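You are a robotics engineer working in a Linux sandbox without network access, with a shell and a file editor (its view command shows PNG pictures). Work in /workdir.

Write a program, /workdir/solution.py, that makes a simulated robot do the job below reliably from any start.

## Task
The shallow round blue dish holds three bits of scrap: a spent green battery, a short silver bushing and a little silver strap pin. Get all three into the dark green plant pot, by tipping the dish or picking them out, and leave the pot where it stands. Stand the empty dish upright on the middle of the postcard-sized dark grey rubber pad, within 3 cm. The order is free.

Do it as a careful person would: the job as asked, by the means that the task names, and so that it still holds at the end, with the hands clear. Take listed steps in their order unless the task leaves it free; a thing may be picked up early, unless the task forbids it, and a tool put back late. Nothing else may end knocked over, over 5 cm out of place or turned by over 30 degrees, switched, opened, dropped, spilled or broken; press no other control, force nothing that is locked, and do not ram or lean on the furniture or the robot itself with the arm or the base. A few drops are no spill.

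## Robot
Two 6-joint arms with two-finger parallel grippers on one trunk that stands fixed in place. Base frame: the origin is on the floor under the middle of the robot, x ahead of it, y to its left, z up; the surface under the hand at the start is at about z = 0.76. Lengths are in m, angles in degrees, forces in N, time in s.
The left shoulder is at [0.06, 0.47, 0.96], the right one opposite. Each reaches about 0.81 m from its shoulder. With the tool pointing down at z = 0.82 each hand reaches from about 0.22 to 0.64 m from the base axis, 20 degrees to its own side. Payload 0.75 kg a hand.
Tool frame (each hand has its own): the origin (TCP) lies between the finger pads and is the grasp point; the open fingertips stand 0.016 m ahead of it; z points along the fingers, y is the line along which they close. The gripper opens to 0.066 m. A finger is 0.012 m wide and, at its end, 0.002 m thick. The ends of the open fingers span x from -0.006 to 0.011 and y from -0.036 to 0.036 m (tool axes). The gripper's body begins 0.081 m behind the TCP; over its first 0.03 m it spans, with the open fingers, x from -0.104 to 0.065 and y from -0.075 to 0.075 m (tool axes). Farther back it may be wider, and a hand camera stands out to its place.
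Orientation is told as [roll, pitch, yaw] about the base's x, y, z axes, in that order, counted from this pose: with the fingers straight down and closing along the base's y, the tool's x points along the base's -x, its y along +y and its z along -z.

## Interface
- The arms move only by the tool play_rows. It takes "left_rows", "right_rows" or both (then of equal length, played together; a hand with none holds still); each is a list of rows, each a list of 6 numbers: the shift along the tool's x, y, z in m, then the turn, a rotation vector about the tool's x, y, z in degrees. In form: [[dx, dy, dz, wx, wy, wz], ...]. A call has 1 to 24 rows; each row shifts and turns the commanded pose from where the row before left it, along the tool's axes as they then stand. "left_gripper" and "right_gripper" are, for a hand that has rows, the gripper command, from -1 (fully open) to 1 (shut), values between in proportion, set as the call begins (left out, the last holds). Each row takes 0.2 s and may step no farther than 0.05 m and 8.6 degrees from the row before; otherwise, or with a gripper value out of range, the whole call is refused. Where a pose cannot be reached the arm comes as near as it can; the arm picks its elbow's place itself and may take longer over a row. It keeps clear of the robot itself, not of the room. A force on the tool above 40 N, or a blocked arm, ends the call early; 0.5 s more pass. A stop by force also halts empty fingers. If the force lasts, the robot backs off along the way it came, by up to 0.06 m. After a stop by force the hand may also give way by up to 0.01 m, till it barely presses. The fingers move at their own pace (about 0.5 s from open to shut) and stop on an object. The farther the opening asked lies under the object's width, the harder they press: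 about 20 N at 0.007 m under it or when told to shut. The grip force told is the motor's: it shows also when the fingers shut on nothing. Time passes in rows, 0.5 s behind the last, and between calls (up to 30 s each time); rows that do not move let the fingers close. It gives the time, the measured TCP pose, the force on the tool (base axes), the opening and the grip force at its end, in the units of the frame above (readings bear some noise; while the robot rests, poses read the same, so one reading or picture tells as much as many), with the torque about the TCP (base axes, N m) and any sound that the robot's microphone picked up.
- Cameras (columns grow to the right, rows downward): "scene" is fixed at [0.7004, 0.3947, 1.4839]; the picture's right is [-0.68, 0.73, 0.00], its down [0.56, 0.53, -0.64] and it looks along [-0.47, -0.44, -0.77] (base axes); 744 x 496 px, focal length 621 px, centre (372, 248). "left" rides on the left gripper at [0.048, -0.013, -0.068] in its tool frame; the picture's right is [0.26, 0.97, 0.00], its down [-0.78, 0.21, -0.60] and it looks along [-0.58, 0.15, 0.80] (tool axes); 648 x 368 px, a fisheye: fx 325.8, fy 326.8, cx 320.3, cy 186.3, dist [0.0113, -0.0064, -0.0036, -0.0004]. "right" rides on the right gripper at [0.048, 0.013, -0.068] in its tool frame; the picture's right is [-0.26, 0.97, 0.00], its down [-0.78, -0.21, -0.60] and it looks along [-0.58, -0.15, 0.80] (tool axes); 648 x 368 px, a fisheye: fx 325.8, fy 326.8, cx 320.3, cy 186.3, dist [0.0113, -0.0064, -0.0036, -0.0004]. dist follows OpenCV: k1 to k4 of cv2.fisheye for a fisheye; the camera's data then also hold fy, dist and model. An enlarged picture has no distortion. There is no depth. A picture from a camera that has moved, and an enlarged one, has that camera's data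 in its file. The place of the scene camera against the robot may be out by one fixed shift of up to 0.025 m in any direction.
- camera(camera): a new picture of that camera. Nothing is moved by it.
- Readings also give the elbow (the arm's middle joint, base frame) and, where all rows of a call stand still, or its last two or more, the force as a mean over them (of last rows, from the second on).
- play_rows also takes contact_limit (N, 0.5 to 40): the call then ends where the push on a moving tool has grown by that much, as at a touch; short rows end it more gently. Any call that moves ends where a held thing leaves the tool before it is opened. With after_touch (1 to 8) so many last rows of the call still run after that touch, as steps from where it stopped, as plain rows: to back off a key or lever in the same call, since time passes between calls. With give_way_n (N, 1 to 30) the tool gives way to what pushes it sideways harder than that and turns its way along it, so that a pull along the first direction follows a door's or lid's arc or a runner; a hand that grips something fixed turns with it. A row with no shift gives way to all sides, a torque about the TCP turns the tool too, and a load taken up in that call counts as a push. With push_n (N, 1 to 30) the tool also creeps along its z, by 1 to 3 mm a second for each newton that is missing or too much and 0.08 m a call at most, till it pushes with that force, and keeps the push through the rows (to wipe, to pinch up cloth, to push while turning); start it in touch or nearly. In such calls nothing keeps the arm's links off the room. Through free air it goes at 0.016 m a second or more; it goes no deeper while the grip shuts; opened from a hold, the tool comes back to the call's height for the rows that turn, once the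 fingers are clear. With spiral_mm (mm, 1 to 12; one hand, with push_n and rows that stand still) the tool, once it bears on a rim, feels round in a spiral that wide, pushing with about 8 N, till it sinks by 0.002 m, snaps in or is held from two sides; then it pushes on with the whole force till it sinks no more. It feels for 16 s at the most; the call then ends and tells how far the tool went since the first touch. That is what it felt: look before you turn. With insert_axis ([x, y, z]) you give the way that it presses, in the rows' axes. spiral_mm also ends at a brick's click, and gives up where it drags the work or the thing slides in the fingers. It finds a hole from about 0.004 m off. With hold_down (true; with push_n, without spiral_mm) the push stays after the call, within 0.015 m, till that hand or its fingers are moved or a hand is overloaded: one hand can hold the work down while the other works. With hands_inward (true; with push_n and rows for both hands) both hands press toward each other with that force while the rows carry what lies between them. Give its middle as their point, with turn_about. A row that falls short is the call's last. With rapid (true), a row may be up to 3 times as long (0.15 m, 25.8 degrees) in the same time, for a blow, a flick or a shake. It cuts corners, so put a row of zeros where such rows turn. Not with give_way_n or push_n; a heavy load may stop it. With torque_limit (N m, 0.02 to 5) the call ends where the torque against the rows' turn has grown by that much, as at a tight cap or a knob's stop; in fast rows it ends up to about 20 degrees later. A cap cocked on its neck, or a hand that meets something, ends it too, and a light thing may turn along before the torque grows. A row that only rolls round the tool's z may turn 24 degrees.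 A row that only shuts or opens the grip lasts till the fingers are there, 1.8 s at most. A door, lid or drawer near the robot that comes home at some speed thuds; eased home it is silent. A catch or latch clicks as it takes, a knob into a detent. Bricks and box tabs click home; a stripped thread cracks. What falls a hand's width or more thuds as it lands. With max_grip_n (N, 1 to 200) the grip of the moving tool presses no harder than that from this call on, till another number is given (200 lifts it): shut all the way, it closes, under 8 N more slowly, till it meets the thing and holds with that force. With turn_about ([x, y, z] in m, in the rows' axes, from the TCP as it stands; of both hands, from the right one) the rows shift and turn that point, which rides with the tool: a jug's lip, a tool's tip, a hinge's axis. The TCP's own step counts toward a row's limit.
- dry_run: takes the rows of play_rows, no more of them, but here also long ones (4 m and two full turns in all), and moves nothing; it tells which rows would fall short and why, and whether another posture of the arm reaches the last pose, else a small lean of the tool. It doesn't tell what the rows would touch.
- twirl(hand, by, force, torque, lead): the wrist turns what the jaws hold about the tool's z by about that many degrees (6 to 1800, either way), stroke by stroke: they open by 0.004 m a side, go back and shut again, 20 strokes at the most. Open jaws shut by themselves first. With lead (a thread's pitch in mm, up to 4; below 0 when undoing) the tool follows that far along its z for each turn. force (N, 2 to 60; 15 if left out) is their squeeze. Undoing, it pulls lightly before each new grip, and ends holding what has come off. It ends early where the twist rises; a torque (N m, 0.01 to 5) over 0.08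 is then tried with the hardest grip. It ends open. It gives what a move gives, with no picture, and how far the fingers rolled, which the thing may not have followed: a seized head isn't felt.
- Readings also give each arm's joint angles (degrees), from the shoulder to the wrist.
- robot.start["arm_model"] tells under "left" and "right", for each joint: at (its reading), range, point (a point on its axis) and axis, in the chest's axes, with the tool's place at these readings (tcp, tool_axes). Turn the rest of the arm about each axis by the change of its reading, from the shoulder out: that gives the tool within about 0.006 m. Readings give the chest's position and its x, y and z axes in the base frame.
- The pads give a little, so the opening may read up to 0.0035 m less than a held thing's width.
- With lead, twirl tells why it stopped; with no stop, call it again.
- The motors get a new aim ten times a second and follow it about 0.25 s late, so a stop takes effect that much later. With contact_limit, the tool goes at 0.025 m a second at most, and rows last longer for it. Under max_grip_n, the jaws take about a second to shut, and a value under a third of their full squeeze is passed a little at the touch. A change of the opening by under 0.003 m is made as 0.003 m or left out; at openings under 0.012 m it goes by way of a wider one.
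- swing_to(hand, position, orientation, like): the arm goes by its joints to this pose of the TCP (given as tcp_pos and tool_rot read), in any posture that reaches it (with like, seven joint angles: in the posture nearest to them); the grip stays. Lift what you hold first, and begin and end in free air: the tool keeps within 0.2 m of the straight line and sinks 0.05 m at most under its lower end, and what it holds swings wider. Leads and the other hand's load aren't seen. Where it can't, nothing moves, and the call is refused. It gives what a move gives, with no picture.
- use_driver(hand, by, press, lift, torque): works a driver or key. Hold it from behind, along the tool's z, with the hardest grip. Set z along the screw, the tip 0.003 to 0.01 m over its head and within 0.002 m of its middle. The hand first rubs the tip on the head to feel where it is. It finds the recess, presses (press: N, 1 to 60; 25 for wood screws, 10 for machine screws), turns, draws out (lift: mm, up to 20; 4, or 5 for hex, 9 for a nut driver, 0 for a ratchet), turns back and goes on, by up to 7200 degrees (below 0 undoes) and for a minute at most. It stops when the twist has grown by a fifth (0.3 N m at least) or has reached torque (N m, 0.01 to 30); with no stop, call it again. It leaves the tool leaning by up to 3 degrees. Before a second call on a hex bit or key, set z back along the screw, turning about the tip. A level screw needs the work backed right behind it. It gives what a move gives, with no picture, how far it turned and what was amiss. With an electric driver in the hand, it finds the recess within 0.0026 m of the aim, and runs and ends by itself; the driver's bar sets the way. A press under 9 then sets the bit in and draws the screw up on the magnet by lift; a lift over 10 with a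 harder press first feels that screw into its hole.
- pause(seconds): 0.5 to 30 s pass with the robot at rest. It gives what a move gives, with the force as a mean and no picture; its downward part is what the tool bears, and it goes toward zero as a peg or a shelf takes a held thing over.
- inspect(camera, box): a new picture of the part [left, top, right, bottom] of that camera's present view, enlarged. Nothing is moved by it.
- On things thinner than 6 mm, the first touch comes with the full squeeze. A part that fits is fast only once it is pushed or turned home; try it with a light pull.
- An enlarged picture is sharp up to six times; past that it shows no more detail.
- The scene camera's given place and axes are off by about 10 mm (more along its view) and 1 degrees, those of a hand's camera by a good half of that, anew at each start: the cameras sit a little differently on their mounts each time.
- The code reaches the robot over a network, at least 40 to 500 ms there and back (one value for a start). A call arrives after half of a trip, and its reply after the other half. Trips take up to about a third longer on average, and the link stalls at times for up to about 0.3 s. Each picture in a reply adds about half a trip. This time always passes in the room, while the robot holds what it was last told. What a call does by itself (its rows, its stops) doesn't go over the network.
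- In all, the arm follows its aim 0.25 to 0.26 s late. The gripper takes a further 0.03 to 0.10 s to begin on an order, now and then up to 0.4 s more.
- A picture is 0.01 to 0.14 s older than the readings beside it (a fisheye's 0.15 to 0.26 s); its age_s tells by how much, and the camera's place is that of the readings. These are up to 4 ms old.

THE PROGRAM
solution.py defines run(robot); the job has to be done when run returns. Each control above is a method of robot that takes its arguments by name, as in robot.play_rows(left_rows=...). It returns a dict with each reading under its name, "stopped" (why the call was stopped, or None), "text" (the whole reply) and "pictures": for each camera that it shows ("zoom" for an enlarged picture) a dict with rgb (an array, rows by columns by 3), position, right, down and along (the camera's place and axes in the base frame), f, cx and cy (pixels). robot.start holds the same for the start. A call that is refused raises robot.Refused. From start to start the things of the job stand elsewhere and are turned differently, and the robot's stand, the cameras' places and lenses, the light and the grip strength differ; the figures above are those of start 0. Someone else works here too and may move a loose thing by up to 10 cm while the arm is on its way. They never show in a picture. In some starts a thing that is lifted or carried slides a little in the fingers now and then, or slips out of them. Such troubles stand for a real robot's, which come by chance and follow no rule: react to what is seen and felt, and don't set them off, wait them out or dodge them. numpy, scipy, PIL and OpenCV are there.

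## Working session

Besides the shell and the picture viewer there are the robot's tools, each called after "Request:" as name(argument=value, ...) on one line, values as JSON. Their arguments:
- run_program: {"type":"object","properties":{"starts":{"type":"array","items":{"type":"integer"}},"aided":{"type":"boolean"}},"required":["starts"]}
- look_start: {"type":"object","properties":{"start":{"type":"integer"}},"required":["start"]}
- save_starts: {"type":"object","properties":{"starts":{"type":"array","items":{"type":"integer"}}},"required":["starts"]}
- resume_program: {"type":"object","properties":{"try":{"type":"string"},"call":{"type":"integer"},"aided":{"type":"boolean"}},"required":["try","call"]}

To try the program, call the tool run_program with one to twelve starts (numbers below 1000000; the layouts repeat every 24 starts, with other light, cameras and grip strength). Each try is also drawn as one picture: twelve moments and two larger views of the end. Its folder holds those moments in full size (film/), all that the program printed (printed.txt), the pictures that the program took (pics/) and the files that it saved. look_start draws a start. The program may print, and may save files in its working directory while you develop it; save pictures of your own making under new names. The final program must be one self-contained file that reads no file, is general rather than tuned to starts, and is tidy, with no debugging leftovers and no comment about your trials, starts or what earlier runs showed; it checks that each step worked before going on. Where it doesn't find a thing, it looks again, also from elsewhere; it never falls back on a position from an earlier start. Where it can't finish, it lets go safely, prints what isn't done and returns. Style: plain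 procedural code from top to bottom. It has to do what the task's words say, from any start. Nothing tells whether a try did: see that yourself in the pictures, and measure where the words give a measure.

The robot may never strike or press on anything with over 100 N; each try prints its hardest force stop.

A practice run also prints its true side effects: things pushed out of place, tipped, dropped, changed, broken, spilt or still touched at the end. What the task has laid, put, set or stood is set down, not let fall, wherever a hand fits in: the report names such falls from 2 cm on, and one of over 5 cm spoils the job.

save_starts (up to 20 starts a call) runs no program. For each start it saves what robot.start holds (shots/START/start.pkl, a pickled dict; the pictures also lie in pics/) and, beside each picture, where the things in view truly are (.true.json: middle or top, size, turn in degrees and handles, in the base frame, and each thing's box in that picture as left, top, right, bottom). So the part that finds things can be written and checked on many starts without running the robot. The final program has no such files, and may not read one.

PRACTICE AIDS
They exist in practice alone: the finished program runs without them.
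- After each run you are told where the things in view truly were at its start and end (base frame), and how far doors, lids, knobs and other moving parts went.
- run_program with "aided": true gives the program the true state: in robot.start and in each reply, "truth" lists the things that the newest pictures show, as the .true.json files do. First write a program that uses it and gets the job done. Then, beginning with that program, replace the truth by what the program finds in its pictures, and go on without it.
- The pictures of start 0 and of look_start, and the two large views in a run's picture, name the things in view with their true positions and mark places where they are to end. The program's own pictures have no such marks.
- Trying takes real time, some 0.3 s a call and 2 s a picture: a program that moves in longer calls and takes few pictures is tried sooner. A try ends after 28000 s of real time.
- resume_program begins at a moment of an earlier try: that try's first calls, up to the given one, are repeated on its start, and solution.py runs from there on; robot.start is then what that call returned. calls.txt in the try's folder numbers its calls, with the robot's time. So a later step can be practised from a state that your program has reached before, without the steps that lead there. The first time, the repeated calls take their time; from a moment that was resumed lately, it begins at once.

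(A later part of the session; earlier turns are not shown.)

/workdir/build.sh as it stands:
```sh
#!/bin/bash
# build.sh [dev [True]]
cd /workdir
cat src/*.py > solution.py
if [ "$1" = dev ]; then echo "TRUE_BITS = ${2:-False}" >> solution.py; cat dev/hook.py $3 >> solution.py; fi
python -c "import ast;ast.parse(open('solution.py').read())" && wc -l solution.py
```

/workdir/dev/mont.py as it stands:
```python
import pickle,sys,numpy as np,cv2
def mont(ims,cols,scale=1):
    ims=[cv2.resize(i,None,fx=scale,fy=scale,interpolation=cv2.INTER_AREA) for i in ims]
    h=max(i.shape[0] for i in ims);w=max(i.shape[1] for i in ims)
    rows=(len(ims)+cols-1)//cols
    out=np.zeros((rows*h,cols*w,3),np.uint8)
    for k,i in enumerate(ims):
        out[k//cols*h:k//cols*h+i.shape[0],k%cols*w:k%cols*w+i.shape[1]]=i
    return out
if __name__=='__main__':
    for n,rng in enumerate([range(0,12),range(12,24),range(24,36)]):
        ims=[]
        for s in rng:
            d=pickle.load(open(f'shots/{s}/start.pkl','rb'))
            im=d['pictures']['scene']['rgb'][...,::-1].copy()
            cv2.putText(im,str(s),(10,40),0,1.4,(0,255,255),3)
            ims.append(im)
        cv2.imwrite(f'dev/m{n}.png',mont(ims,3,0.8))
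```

View /workdir/dev/a.png

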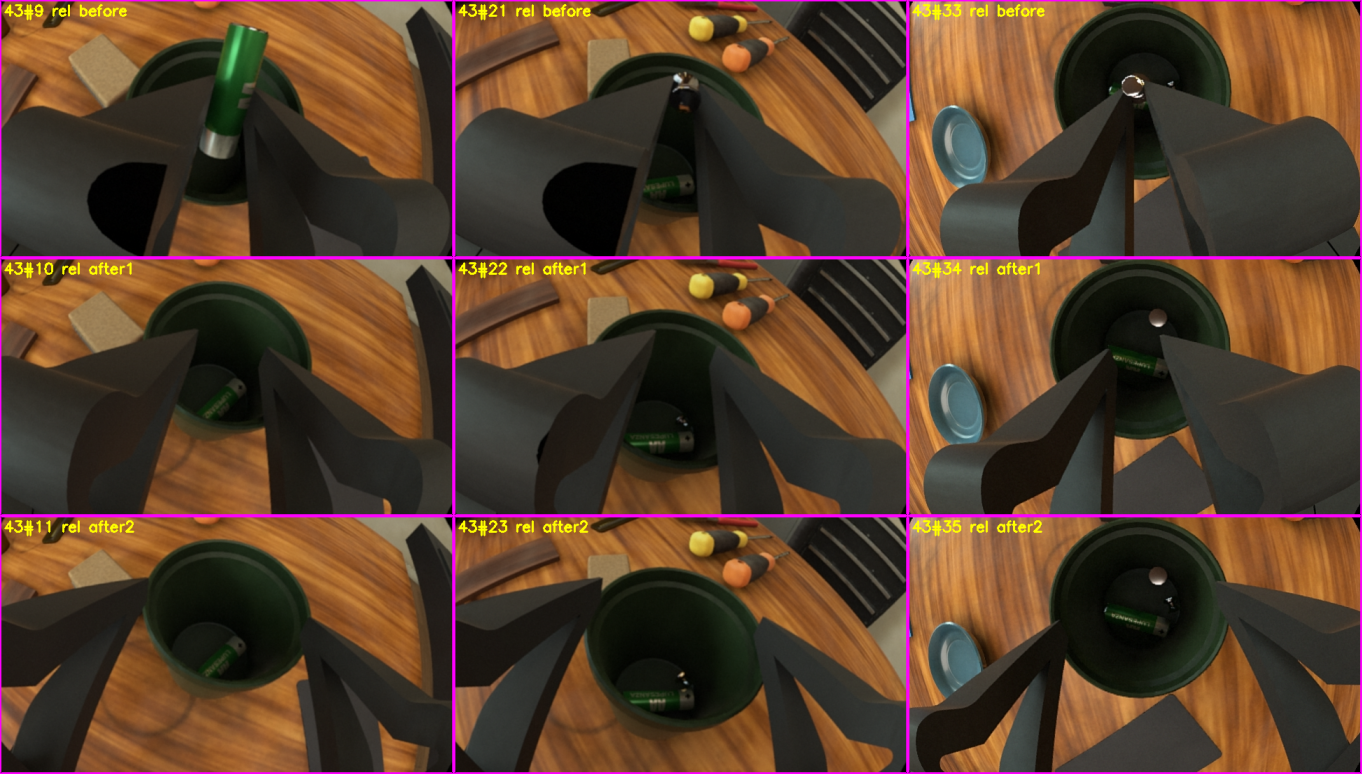

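```bash
cd /workdir && ./build.sh && cmp solution.py solution_v020.py && grep -nE "truth|pickle|open\(|TRUE_" solution.py; awk 'length>120' solution.py | wc -l; cat dev/chk.py
```

```text
1147 solution.py
0
# chk.py runs... : last look into the pot, and last scene picture
import sys,glob,json,os;sys.path.insert(0,'/workdir/dev')
from mont import mont
exec(''.join(open(f).read() for f in sorted(glob.glob('/workdir/src/*.py'))))
A,B=[],[]
for d in sys.argv[1:]:
    fs=sorted(glob.glob(d+'/pics/*.json'),key=lambda f:int(os.path.basename(f).split('_')[0]))
    def load(f):
        p={k:(np.array(v) if k in('position','right','down','along') else v) for k,v in json.load(open(f)).items()}
        p['rgb']=cv2.imread(f[:-5]+'.png')[...,::-1];return p
    sc=load([f for f in fs if 'scene' in f][-1]);pot=find_round(prepared(sc),'pot')[0];dish=find_round(prepared(sc),'dish')[0]
    hs=[load(f) for f in fs if 'scene' not in f and not os.path.basename(f).startswith('000')]
    rel=[]
    for a,b in zip(hs,hs[1:]):
        if np.linalg.norm(a['position']-b['position'])<0.008 and apart(b['position'],pot)<0.09 and b['position'][2]>0.9: rel.append(b)
    p=rel[-1];rim=find_round({**prepared(p),'tip':p['position']},'pot',pot)[0];rim=pot if rim is None else rim
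    u=project(p,rim-0.075*UP).round().astype(int)
    im=cv2.getRectSubPix(np.ascontiguousarray(p['rgb'][...,::-1]),(170,170),(float(u[0]),float(u[1])))
    im=(255*(im/255.)**0.55).astype(np.uint8);im=cv2.resize(im,None,fx=2,fy=2,interpolation=cv2.INTER_CUBIC)
    n=d.split('start')[-1];cv2.putText(im,'%s (%d drops)'%(n,len(rel)),(5,22),0,0.7,(0,255,255),2);A.append(im)
    u=project(sc,np.array([0.4,0.04,0.76]));im=cv2.getRectSubPix(np.ascontiguousarray(sc['rgb'][...,::-1]),(440,340),(float(u[0]),float(u[1])));cv2.putText(im,n,(5,22),0,0.7,(0,255,255),2);B.append(im)
cv2.imwrite('dev/a.png',mont(A,4));cv2.imwrite('dev/b.png',mont(B,4,0.9))
```

Request:
run_program(starts=[52,53,54,55,56,57,58,59,60,61,62,63])

```text
start 52: the program ran to its end; ended at 227 s after 116 calls; force stops 0; side effects: none; picture: runs/021_start52/film.png
truly, at the start (base frame, m): aa battery middle [0.462, 0.03, 0.774], turned -90.0 degrees; plant pot middle [0.365, -0.119, 0.803], turned -134.0 degrees; tuner bushing middle [0.434, 0.014, 0.775], turned -90.0 degrees; strap pin middle [0.434, 0.046, 0.772], turned -90.0 degrees; pick dish middle [0.45, 0.03, 0.772], turned -90.0 degrees; parts pad middle [0.304, 0.033, 0.761], turned 176.0 degrees; sanding block middle [0.57, -0.18, 0.773], turned -20.0 degrees
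truly, at the end (base frame, m): aa battery middle [0.355, -0.12, 0.771], turned -101.0 degrees; plant pot middle [0.366, -0.122, 0.803], turned -134.0 degrees; pick dish middle [0.303, 0.039, 0.774], turned -135.0 degrees; parts pad middle [0.304, 0.033, 0.761], turned 176.0 degrees; cross screwdriver middle [0.55, -0.41, 0.775], turned -82.0 degrees; flat screwdriver middle [0.605, -0.41, 0.775], turned -86.0 degrees

start 53: the program ran to its end; ended at 233 s after 116 calls; force stops 0; side effects: none; picture: runs/021_start53/film.png
truly, at the start (base frame, m): aa battery middle [0.462, 0.13, 0.774], turned -90.0 degrees; plant pot middle [0.42, -0.138, 0.803], turned 167.0 degrees; tuner bushing middle [0.434, 0.114, 0.775], turned -90.0 degrees; strap pin middle [0.434, 0.146, 0.772], turned -90.0 degrees; pick dish middle [0.45, 0.13, 0.772], turned -90.0 degrees; parts pad middle [0.281, 0.002, 0.761], turned 22.0 degrees; sanding block middle [0.57, -0.08, 0.773], turned -20.0 degrees; cross screwdriver middle [0.55, -0.31, 0.775], turned -82.0 degrees; flat screwdriver middle [0.605, -0.31, 0.775], turned -86.0 degrees; rosewood blank middle [0.67, 0.05, 0.763], turned -87.0 degrees
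truly, at the end (base frame, m): aa battery middle [0.413, -0.129, 0.789], turned -3.0 degrees; plant pot middle [0.423, -0.15, 0.803], turned 167.0 degrees; pick dish middle [0.28, 0.001, 0.774], turned -112.0 degrees; parts pad middle [0.281, 0.002, 0.761], turned 22.0 degrees; cross screwdriver middle [0.55, -0.31, 0.775], turned -82.0 degrees; buffing cloth middle [0.603, 0.328, 0.763], its own corners [[0.496, 0.425, 0.763], [0.504, 0.228, 0.763], [0.703, 0.235, 0.763], [0.695, 0.432, 0.763]], 100% lying open; flat screwdriver middle [0.605, -0.31, 0.775], turned -86.0 degrees

start 54: the program ran to its end; ended at 250 s after 119 calls; force stops 0; side effects: none; picture: runs/021_start54/film.png
truly, at the start (base frame, m): aa battery middle [0.512, 0.18, 0.774], turned -90.0 degrees; plant pot middle [0.446, -0.101, 0.803], turned 122.0 degrees; tuner bushing middle [0.484, 0.164, 0.775], turned -90.0 degrees; strap pin middle [0.484, 0.196, 0.772], turned -90.0 degrees; pick dish middle [0.5, 0.18, 0.772], turned -90.0 degrees; parts pad middle [0.323, 0.17, 0.761], turned 58.0 degrees
truly, at the end (base frame, m): aa battery middle [0.447, -0.1, 0.771], turned -94.0 degrees; plant pot middle [0.447, -0.099, 0.803], turned 122.0 degrees; tuner bushing middle [0.461, -0.092, 0.769], turned 168.0 degrees; pick dish middle [0.322, 0.174, 0.774], turned -137.0 degrees; parts pad middle [0.323, 0.17, 0.761], turned 58.0 degrees; guitar pick middle [0.581, 0.608, 0.761], turned 60.0 degrees; buffing cloth middle [0.653, 0.378, 0.763], its own corners [[0.546, 0.474, 0.763], [0.554, 0.278, 0.763], [0.753, 0.285, 0.763], [0.745, 0.482, 0.763]], 100% lying open

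start 55: the program ran to its end; ended at 236 s after 120 calls; force stops 0; side effects: none; picture: runs/021_start55/film.png
truly, at the start (base frame, m): aa battery middle [0.512, 0.18, 0.774], turned -90.0 degrees; plant pot middle [0.491, 0.014, 0.803], turned 156.0 degrees; tuner bushing middle [0.484, 0.164, 0.775], turned -90.0 degrees; strap pin middle [0.484, 0.196, 0.772], turned -90.0 degrees; pick dish middle [0.5, 0.18, 0.772], turned -90.0 degrees; parts pad middle [0.369, -0.033, 0.761], turned -76.0 degrees; sanding block middle [0.62, -0.03, 0.773], turned -20.0 degrees; cross screwdriver middle [0.6, -0.26, 0.775], turned -82.0 degrees; flat screwdriver middle [0.655, -0.26, 0.775], turned -86.0 degrees
truly, at the end (base frame, m): aa battery middle [0.481, 0.009, 0.771], turned -69.0 degrees; plant pot middle [0.492, 0.013, 0.803], turned 156.0 degrees; pick dish middle [0.367, -0.035, 0.774], turned -88.0 degrees; parts pad middle [0.369, -0.033, 0.761], turned -76.0 degrees

start 56: the program ran to its end; ended at 328 s after 126 calls; force stops 0; side effects: none; picture: runs/021_start56/film.png
truly, at the start (base frame, m): aa battery middle [0.462, 0.03, 0.774], turned -90.0 degrees; plant pot middle [0.44, -0.135, 0.803], turned -1.0 degrees; tuner bushing middle [0.434, 0.014, 0.775], turned -90.0 degrees; strap pin middle [0.434, 0.046, 0.772], turned -90.0 degrees; pick dish middle [0.45, 0.03, 0.772], turned -90.0 degrees; parts pad middle [0.305, -0.11, 0.761], turned 32.0 degrees; sanding block middle [0.57, -0.18, 0.773], turned -20.0 degrees; cross screwdriver middle [0.55, -0.41, 0.775], turned -82.0 degrees
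truly, at the end (base frame, m): plant pot middle [0.454, -0.142, 0.803], turned -1.0 degrees; pick dish middle [0.305, -0.103, 0.774], turned -114.0 degrees; parts pad middle [0.305, -0.11, 0.761], turned 32.0 degrees; cross screwdriver middle [0.55, -0.41, 0.775], turned -82.0 degrees; flat screwdriver middle [0.605, -0.41, 0.775], turned -86.0 degrees

start 57: the program ran to its end; ended at 244 s after 122 calls; force stops 0; side effects: none; picture: runs/021_start57/film.png
truly, at the start (base frame, m): aa battery middle [0.462, 0.13, 0.774], turned -90.0 degrees; plant pot middle [0.463, -0.124, 0.803], turned -2.0 degrees; tuner bushing middle [0.434, 0.114, 0.775], turned -90.0 degrees; strap pin middle [0.434, 0.146, 0.772], turned -90.0 degrees; pick dish middle [0.45, 0.13, 0.772], turned -90.0 degrees; parts pad middle [0.301, 0.055, 0.761], turned 113.0 degrees; sanding block middle [0.57, -0.08, 0.773], turned -20.0 degrees; cross screwdriver middle [0.55, -0.31, 0.775], turned -82.0 degrees; flat screwdriver middle [0.605, -0.31, 0.775], turned -86.0 degrees; buffing cloth middle [0.603, 0.328, 0.763], its own corners [[0.496, 0.425, 0.763], [0.504, 0.228, 0.763], [0.703, 0.235, 0.763], [0.695, 0.432, 0.763]], 100% lying open
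truly, at the end (base frame, m): aa battery middle [0.464, -0.128, 0.771], turned -40.0 degrees; plant pot middle [0.463, -0.127, 0.803], turned -2.0 degrees; strap pin middle [0.46, -0.108, 0.769], turned -105.0 degrees; pick dish middle [0.3, 0.045, 0.774], turned -138.0 degrees; parts pad middle [0.301, 0.055, 0.761], turned 113.0 degrees; cross screwdriver middle [0.55, -0.31, 0.775], turned -82.0 degrees; guitar pick middle [0.559, 0.628, 0.761], turned 10.0 degrees; buffing cloth middle [0.603, 0.328, 0.763], its own corners [[0.496, 0.425, 0.763], [0.504, 0.228, 0.763], [0.703, 0.235, 0.763], [0.695, 0.432, 0.763]], 100% lying open; flat screwdriver middle [0.605, -0.31, 0.775], turned -86.0 degrees
truly, parts that move: polisher switch turns from -24 (shut) to 24 (open) degrees: -24 at the start, -24 to -24 on the way, -24 at the end

start 58: the program ran to its end; ended at 270 s after 119 calls; force stops 0; side effects: none; picture: runs/021_start58/film.png
truly, at the start (base frame, m): aa battery middle [0.462, 0.03, 0.774], turned -90.0 degrees; plant pot middle [0.458, -0.089, 0.803], turned -116.0 degrees; tuner bushing middle [0.434, 0.014, 0.775], turned -90.0 degrees; strap pin middle [0.434, 0.046, 0.772], turned -90.0 degrees; pick dish middle [0.45, 0.03, 0.772], turned -90.0 degrees; parts pad middle [0.312, -0.17, 0.761], turned 103.0 degrees; sanding block middle [0.57, -0.18, 0.773], turned -20.0 degrees; buffing cloth middle [0.603, 0.228, 0.763], its own corners [[0.496, 0.325, 0.763], [0.504, 0.128, 0.763], [0.703, 0.135, 0.763], [0.695, 0.332, 0.763]], 100% lying open; cross screwdriver middle [0.55, -0.41, 0.775], turned -82.0 degrees; rosewood blank middle [0.67, -0.05, 0.763], turned -87.0 degrees
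truly, at the end (base frame, m): plant pot middle [0.459, -0.09, 0.803], turned -116.0 degrees; pick dish middle [0.305, -0.175, 0.774], turned -51.0 degrees; parts pad middle [0.312, -0.17, 0.761], turned 103.0 degrees; cross screwdriver middle [0.55, -0.41, 0.775], turned -82.0 degrees; flat screwdriver middle [0.605, -0.41, 0.775], turned -86.0 degrees

start 59: the program ran to its end; ended at 262 s after 123 calls; force stops 0; side effects: none; picture: runs/021_start59/film.png
truly, at the start (base frame, m): aa battery middle [0.462, 0.08, 0.774], turned -90.0 degrees; plant pot middle [0.388, -0.112, 0.803], turned -155.0 degrees; tuner bushing middle [0.434, 0.064, 0.775], turned -90.0 degrees; strap pin middle [0.434, 0.096, 0.772], turned -90.0 degrees; pick dish middle [0.45, 0.08, 0.772], turned -90.0 degrees; parts pad middle [0.332, 0.104, 0.761], turned 83.0 degrees; sanding block middle [0.57, -0.13, 0.773], turned -20.0 degrees; buffing cloth middle [0.603, 0.278, 0.763], its own corners [[0.496, 0.374, 0.763], [0.504, 0.178, 0.763], [0.703, 0.185, 0.763], [0.695, 0.382, 0.763]], 100% lying open; cross screwdriver middle [0.55, -0.36, 0.775], turned -82.0 degrees; guitar pick middle [0.531, 0.508, 0.761], turned 60.0 degrees; rosewood blank middle [0.67, 0.0, 0.763], turned -87.0 degrees
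truly, at the end (base frame, m): plant pot middle [0.387, -0.114, 0.803], turned -155.0 degrees; pick dish middle [0.332, 0.104, 0.774], turned -130.0 degrees; parts pad middle [0.332, 0.104, 0.761], turned 83.0 degrees; cross screwdriver middle [0.55, -0.36, 0.775], turned -82.0 degrees; flat screwdriver middle [0.605, -0.36, 0.775], turned -86.0 degrees

start 60: the program ran to its end; ended at 259 s after 116 calls; force stops 0; side effects: none; picture: runs/021_start60/film.png
truly, at the start (base frame, m): aa battery middle [0.512, 0.18, 0.774], turned -90.0 degrees; plant pot middle [0.508, -0.071, 0.803], turned -127.0 degrees; tuner bushing middle [0.484, 0.164, 0.775], turned -90.0 degrees; strap pin middle [0.484, 0.196, 0.772], turned -90.0 degrees; pick dish middle [0.5, 0.18, 0.772], turned -90.0 degrees; parts pad middle [0.344, 0.201, 0.761], turned -64.0 degrees; sanding block middle [0.62, -0.03, 0.773], turned -20.0 degrees; cross screwdriver middle [0.6, -0.26, 0.775], turned -82.0 degrees; buffing cloth middle [0.653, 0.378, 0.763], its own corners [[0.546, 0.475, 0.763], [0.554, 0.278, 0.763], [0.753, 0.285, 0.763], [0.745, 0.482, 0.763]], 100% lying open
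truly, at the end (base frame, m): plant pot middle [0.514, -0.084, 0.803], turned -130.0 degrees; pick dish middle [0.346, 0.205, 0.774], turned -132.0 degrees; parts pad middle [0.344, 0.201, 0.761], turned -64.0 degrees
truly, parts that move: amp tone knob turns from 0 (shut) to 300 (open) degrees: 150 at the start, 150 to 150 on the way, 150 at the end; amp volume knob turns from 0 (shut) to 300 (open) degrees: 0 at the start, 0 to 0 on the way, 0 at the end; amp gain knob turns from 0 (shut) to 300 (open) degrees: 90 at the start, 90 to 90 on the way, 90 at the end; polisher switch turns from -24 (shut) to 24 (open) degrees: -24 at the start, -24 to -24 on the way, -24 at the end

start 61: the program ran to its end; ended at 286 s after 140 calls; force stops 0; side effects: none; picture: runs/021_start61/film.png
truly, at the start (base frame, m): aa battery middle [0.462, 0.13, 0.774], turned -90.0 degrees; plant pot middle [0.404, -0.155, 0.803], turned 179.0 degrees; tuner bushing middle [0.434, 0.114, 0.775], turned -90.0 degrees; strap pin middle [0.434, 0.146, 0.772], turned -90.0 degrees; pick dish middle [0.45, 0.13, 0.772], turned -90.0 degrees; parts pad middle [0.286, 0.016, 0.761], turned 150.0 degrees; sanding block middle [0.57, -0.08, 0.773], turned -20.0 degrees
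truly, at the end (base frame, m): plant pot middle [0.406, -0.164, 0.803], turned 180.0 degrees; pick dish middle [0.29, 0.019, 0.774], turned -142.0 degrees; parts pad middle [0.286, 0.016, 0.761], turned 150.0 degrees; cross screwdriver middle [0.55, -0.31, 0.775], turned -82.0 degrees; buffing cloth middle [0.603, 0.328, 0.763], its own corners [[0.496, 0.424, 0.763], [0.504, 0.228, 0.763], [0.703, 0.235, 0.763], [0.695, 0.432, 0.763]], 100% lying open; flat screwdriver middle [0.605, -0.31, 0.775], turned -86.0 degrees

start 62: the program ran to its end; ended at 234 s after 113 calls; force stops 0; side effects: none; picture: runs/021_start62/film.png
truly, at the start (base frame, m): aa battery middle [0.462, 0.13, 0.774], turned -90.0 degrees; plant pot middle [0.447, -0.084, 0.803], turned -37.0 degrees; tuner bushing middle [0.434, 0.114, 0.775], turned -90.0 degrees; strap pin middle [0.434, 0.146, 0.772], turned -90.0 degrees; pick dish middle [0.45, 0.13, 0.772], turned -90.0 degrees; parts pad middle [0.32, -0.019, 0.761], turned -78.0 degrees; sanding block middle [0.57, -0.08, 0.773], turned -20.0 degrees; cross screwdriver middle [0.55, -0.31, 0.775], turned -82.0 degrees; flat screwdriver middle [0.605, -0.31, 0.775], turned -86.0 degrees
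truly, at the end (base frame, m): aa battery middle [0.452, -0.082, 0.771], turned -60.0 degrees; plant pot middle [0.446, -0.086, 0.803], turned -37.0 degrees; tuner bushing middle [0.438, -0.087, 0.769], turned -113.0 degrees; pick dish middle [0.321, -0.017, 0.774], turned -106.0 degrees; parts pad middle [0.32, -0.019, 0.761], turned -78.0 degrees; cross screwdriver middle [0.55, -0.31, 0.775], turned -82.0 degrees; buffing cloth middle [0.603, 0.328, 0.763], its own corners [[0.496, 0.425, 0.763], [0.504, 0.228, 0.763], [0.703, 0.235, 0.763], [0.695, 0.432, 0.763]], 100% lying open; flat screwdriver middle [0.605, -0.31, 0.775], turned -86.0 degrees

start 63: the program ran to its end; ended at 220 s after 115 calls; force stops 0; side effects: none; picture: runs/021_start63/film.png
truly, at the start (base frame, m): aa battery middle [0.462, 0.13, 0.774], turned -90.0 degrees; plant pot middle [0.401, -0.05, 0.803], turned 175.0 degrees; tuner bushing middle [0.434, 0.114, 0.775], turned -90.0 degrees; strap pin middle [0.434, 0.146, 0.772], turned -90.0 degrees; pick dish middle [0.45, 0.13, 0.772], turned -90.0 degrees; parts pad middle [0.311, 0.192, 0.761], turned 179.0 degrees; sanding block middle [0.57, -0.08, 0.773], turned -20.0 degrees; buffing cloth middle [0.603, 0.328, 0.763], its own corners [[0.496, 0.424, 0.763], [0.504, 0.228, 0.763], [0.703, 0.235, 0.763], [0.695, 0.432, 0.763]], 100% lying open
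truly, at the end (base frame, m): plant pot middle [0.402, -0.051, 0.803], turned 175.0 degrees; pick dish middle [0.312, 0.187, 0.774], turned -119.0 degrees; parts pad middle [0.311, 0.192, 0.761], turned 179.0 degrees; cross screwdriver middle [0.55, -0.31, 0.775], turned -82.0 degrees; buffing cloth middle [0.603, 0.328, 0.763], its own corners [[0.496, 0.424, 0.763], [0.504, 0.228, 0.763], [0.703, 0.235, 0.763], [0.695, 0.432, 0.763]], 100% lying open; flat screwdriver middle [0.605, -0.31, 0.775], turned -86.0 degrees
```

```bash
cd /workdir && python dev/chk.py runs/021_start* && for d in runs/021_start*; do echo -n "$d: "; cat $d/printed.txt | head -3; echo; done
```

```text
runs/021_start52: 
runs/021_start53: 
runs/021_start54: 
runs/021_start55: 
runs/021_start56: 
runs/021_start57: 
runs/021_start58: 
runs/021_start59: 
runs/021_start60: 
runs/021_start61: 
runs/021_start62: 
runs/021_start63: 
```

View /workdir/dev/a.png

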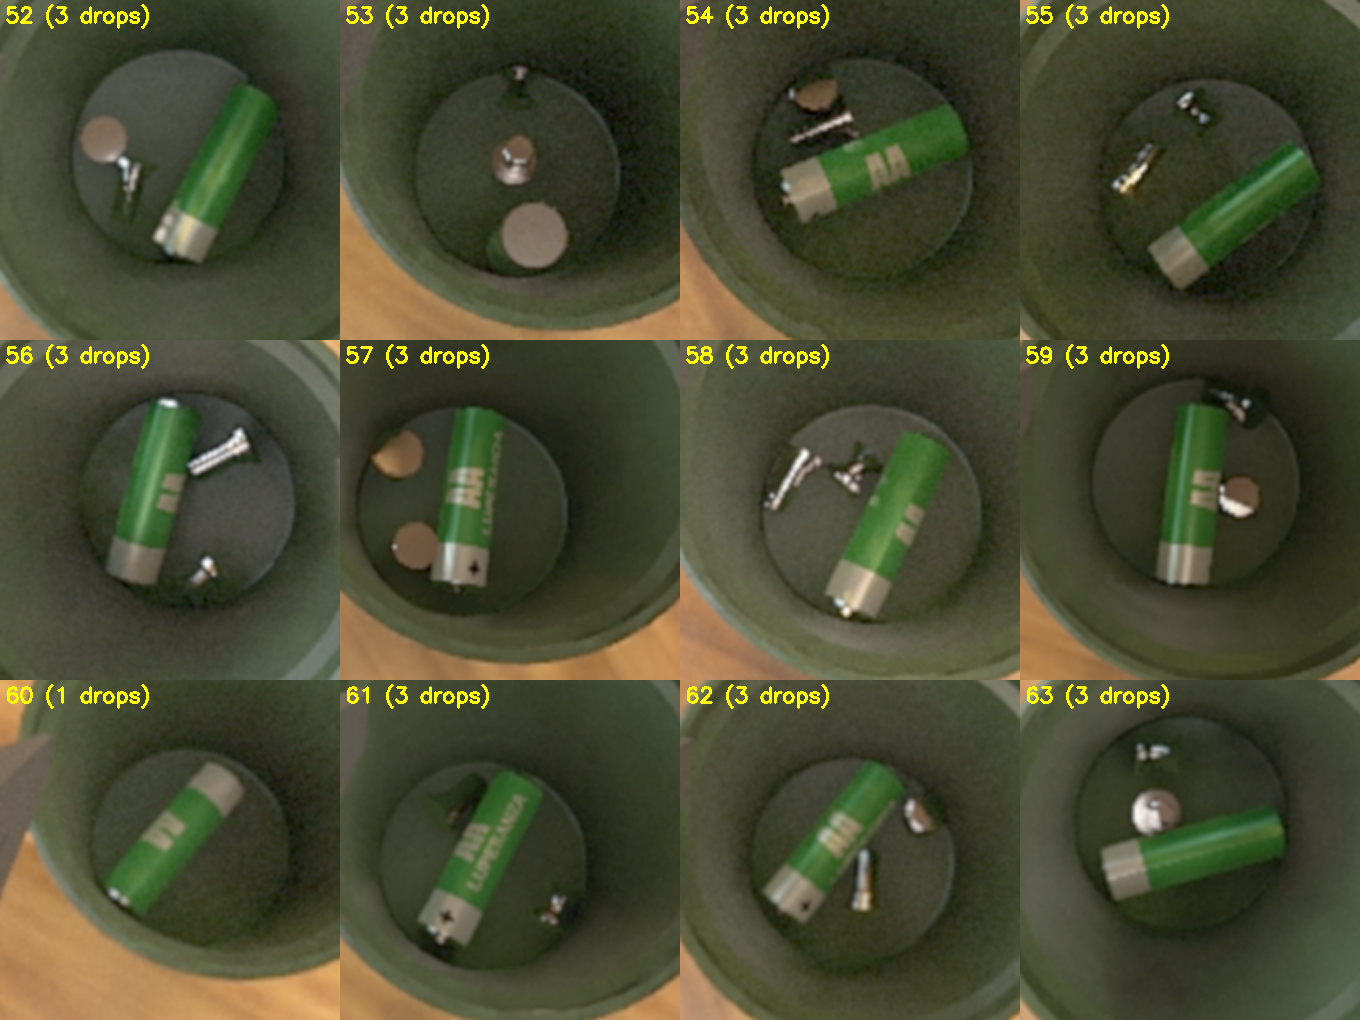

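View /workdir/dev/b.png

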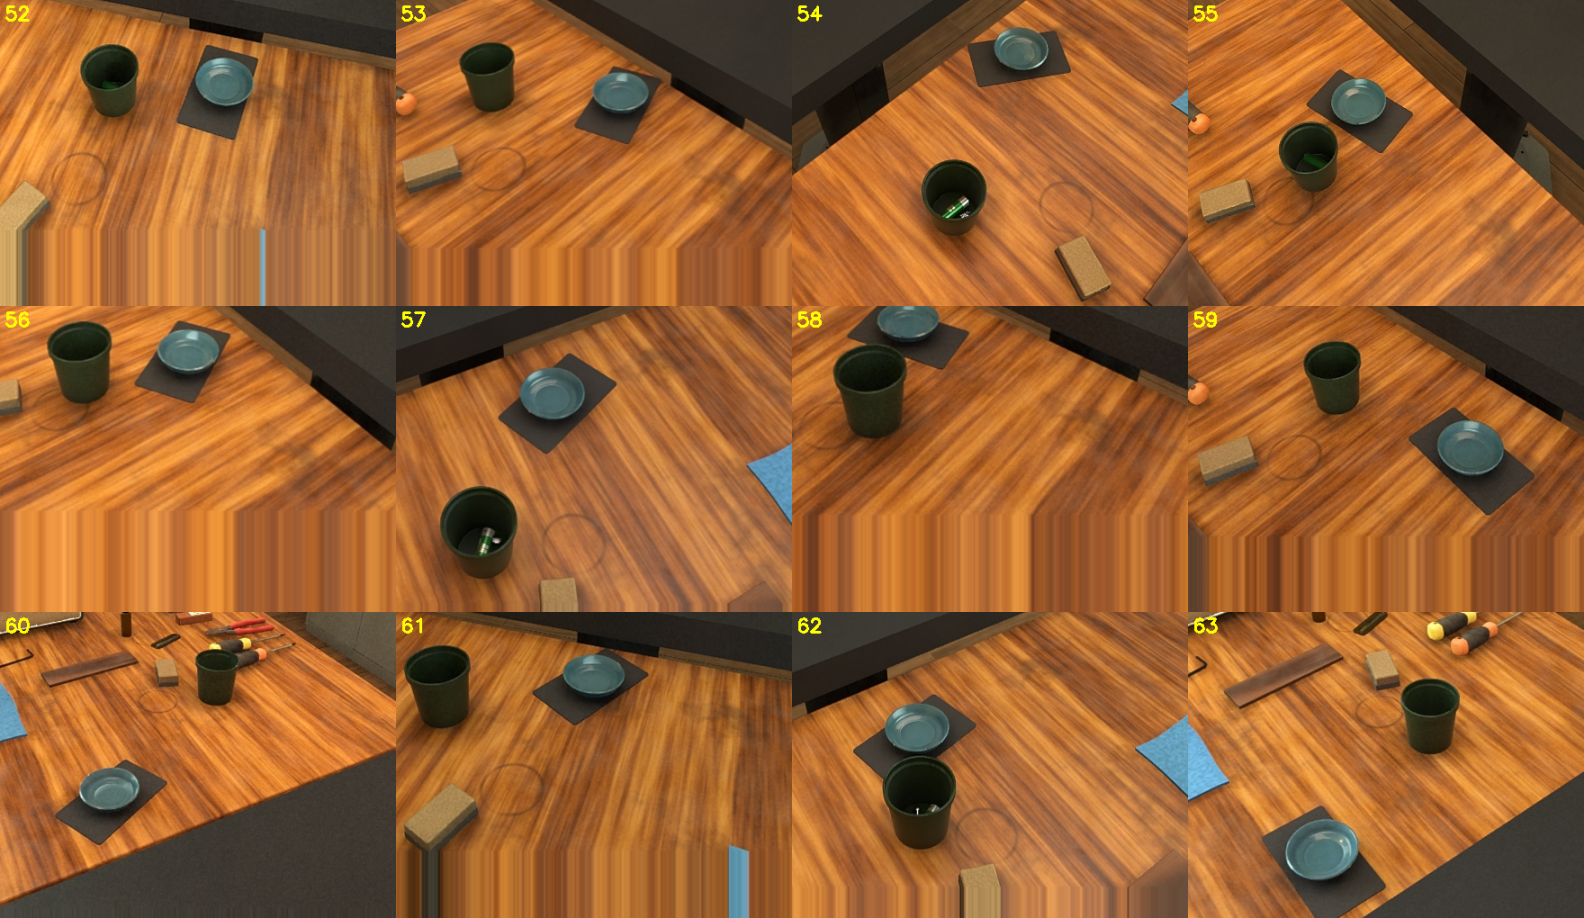

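```bash
cd /workdir && cat dev/pics.py; python dev/pics.py runs/021_start60 dev/a.png; python dev/pics.py runs/021_start61 dev/b.png; ls runs/021_start60/pics | grep png | tr '\n' ' '
```

```text
import sys,glob,os,cv2;sys.path.insert(0,'/workdir/dev')
from mont import mont
d=sys.argv[1];fs=[f for f in sorted(glob.glob(d+'/pics/*.png'),key=lambda f:int(os.path.basename(f).split('_')[0])) if 'scene' not in f and '/000' not in f]
ims=[]
for f in fs:
    im=cv2.imread(f)[:,90:560].copy();cv2.putText(im,os.path.basename(f)[:-4],(5,35),0,1.2,(0,255,255),3);ims.append(im)
cv2.imwrite(sys.argv[2],mont(ims,8,0.42))
000_left.png 000_right.png 000_scene.png 006_scene.png 011_left.png 012_scene.png 014_left.png 015_scene.png 020_left.png 022_left.png 029_left.png 032_left.png 035_left.png 039_left.png 044_left.png 045_scene.png 053_left.png 056_left.png 063_left.png 065_left.png 069_left.png 072_left.png 078_left.png 079_scene.png 085_left.png 088_left.png 096_left.png 098_left.png 101_left.png 105_left.png 110_left.png 111_scene.png 116_scene.png 121_left.png 122_scene.png 129_left.png 131_left.png 143_scene.png 
```

View /workdir/dev/a.png

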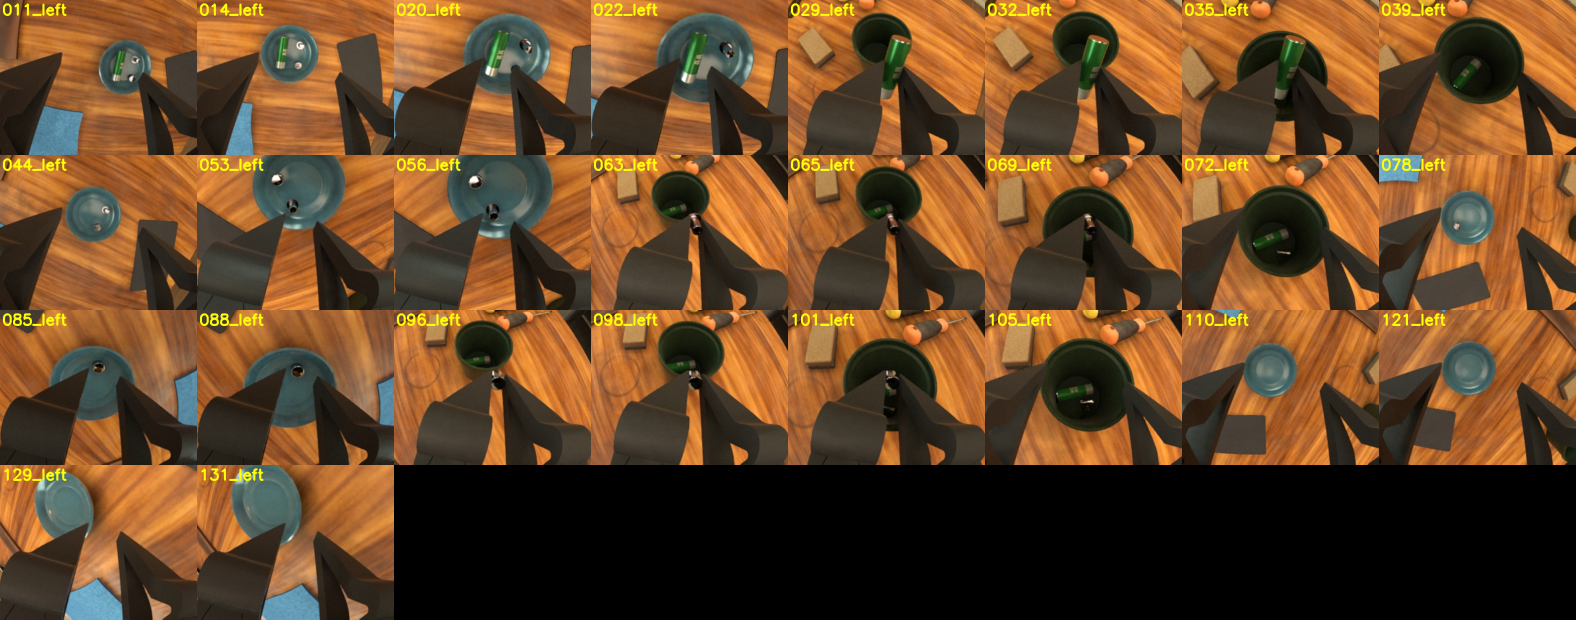

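View /workdir/dev/b.png

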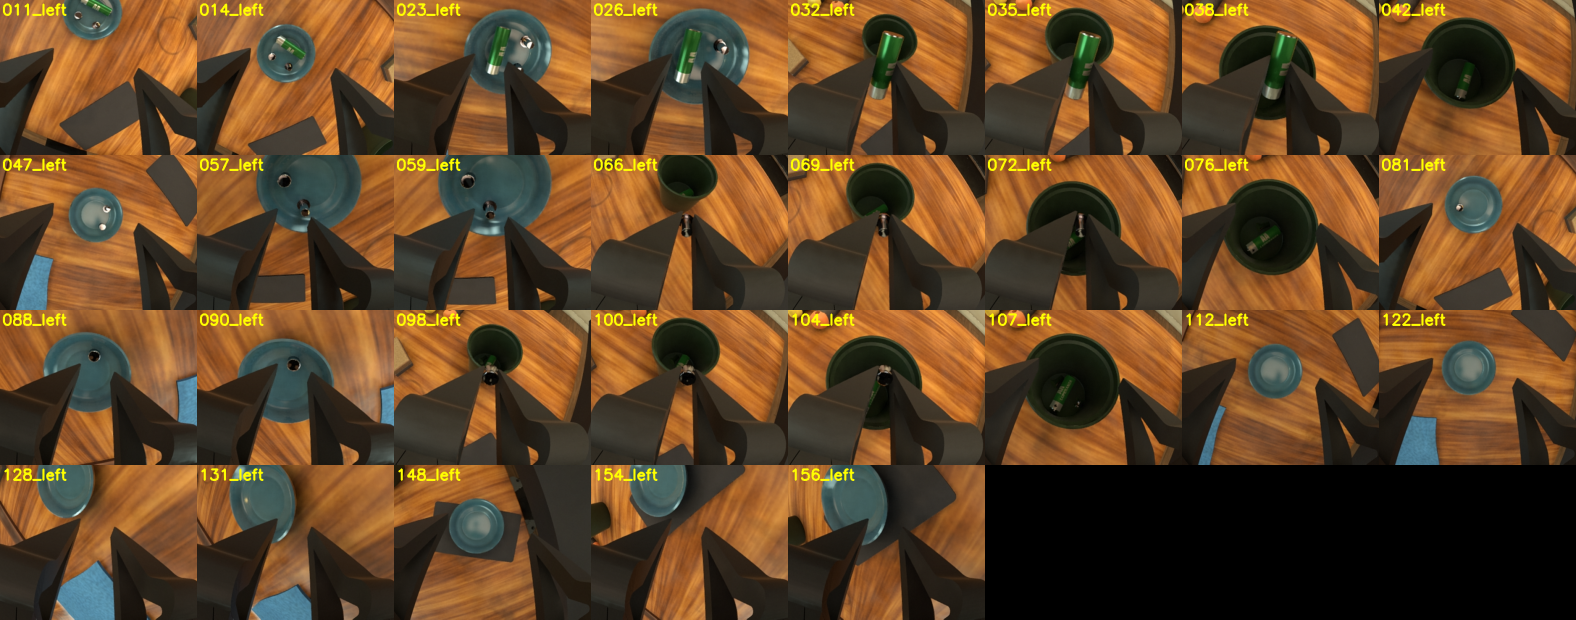

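```bash
cd /workdir && sed -i 's/pot)<0.09 and/pot)<0.115 and/' dev/chk.py && python dev/chk.py runs/021_start60 runs/021_start61 runs/021_start53 runs/021_start59
```

```text
(no output)
```

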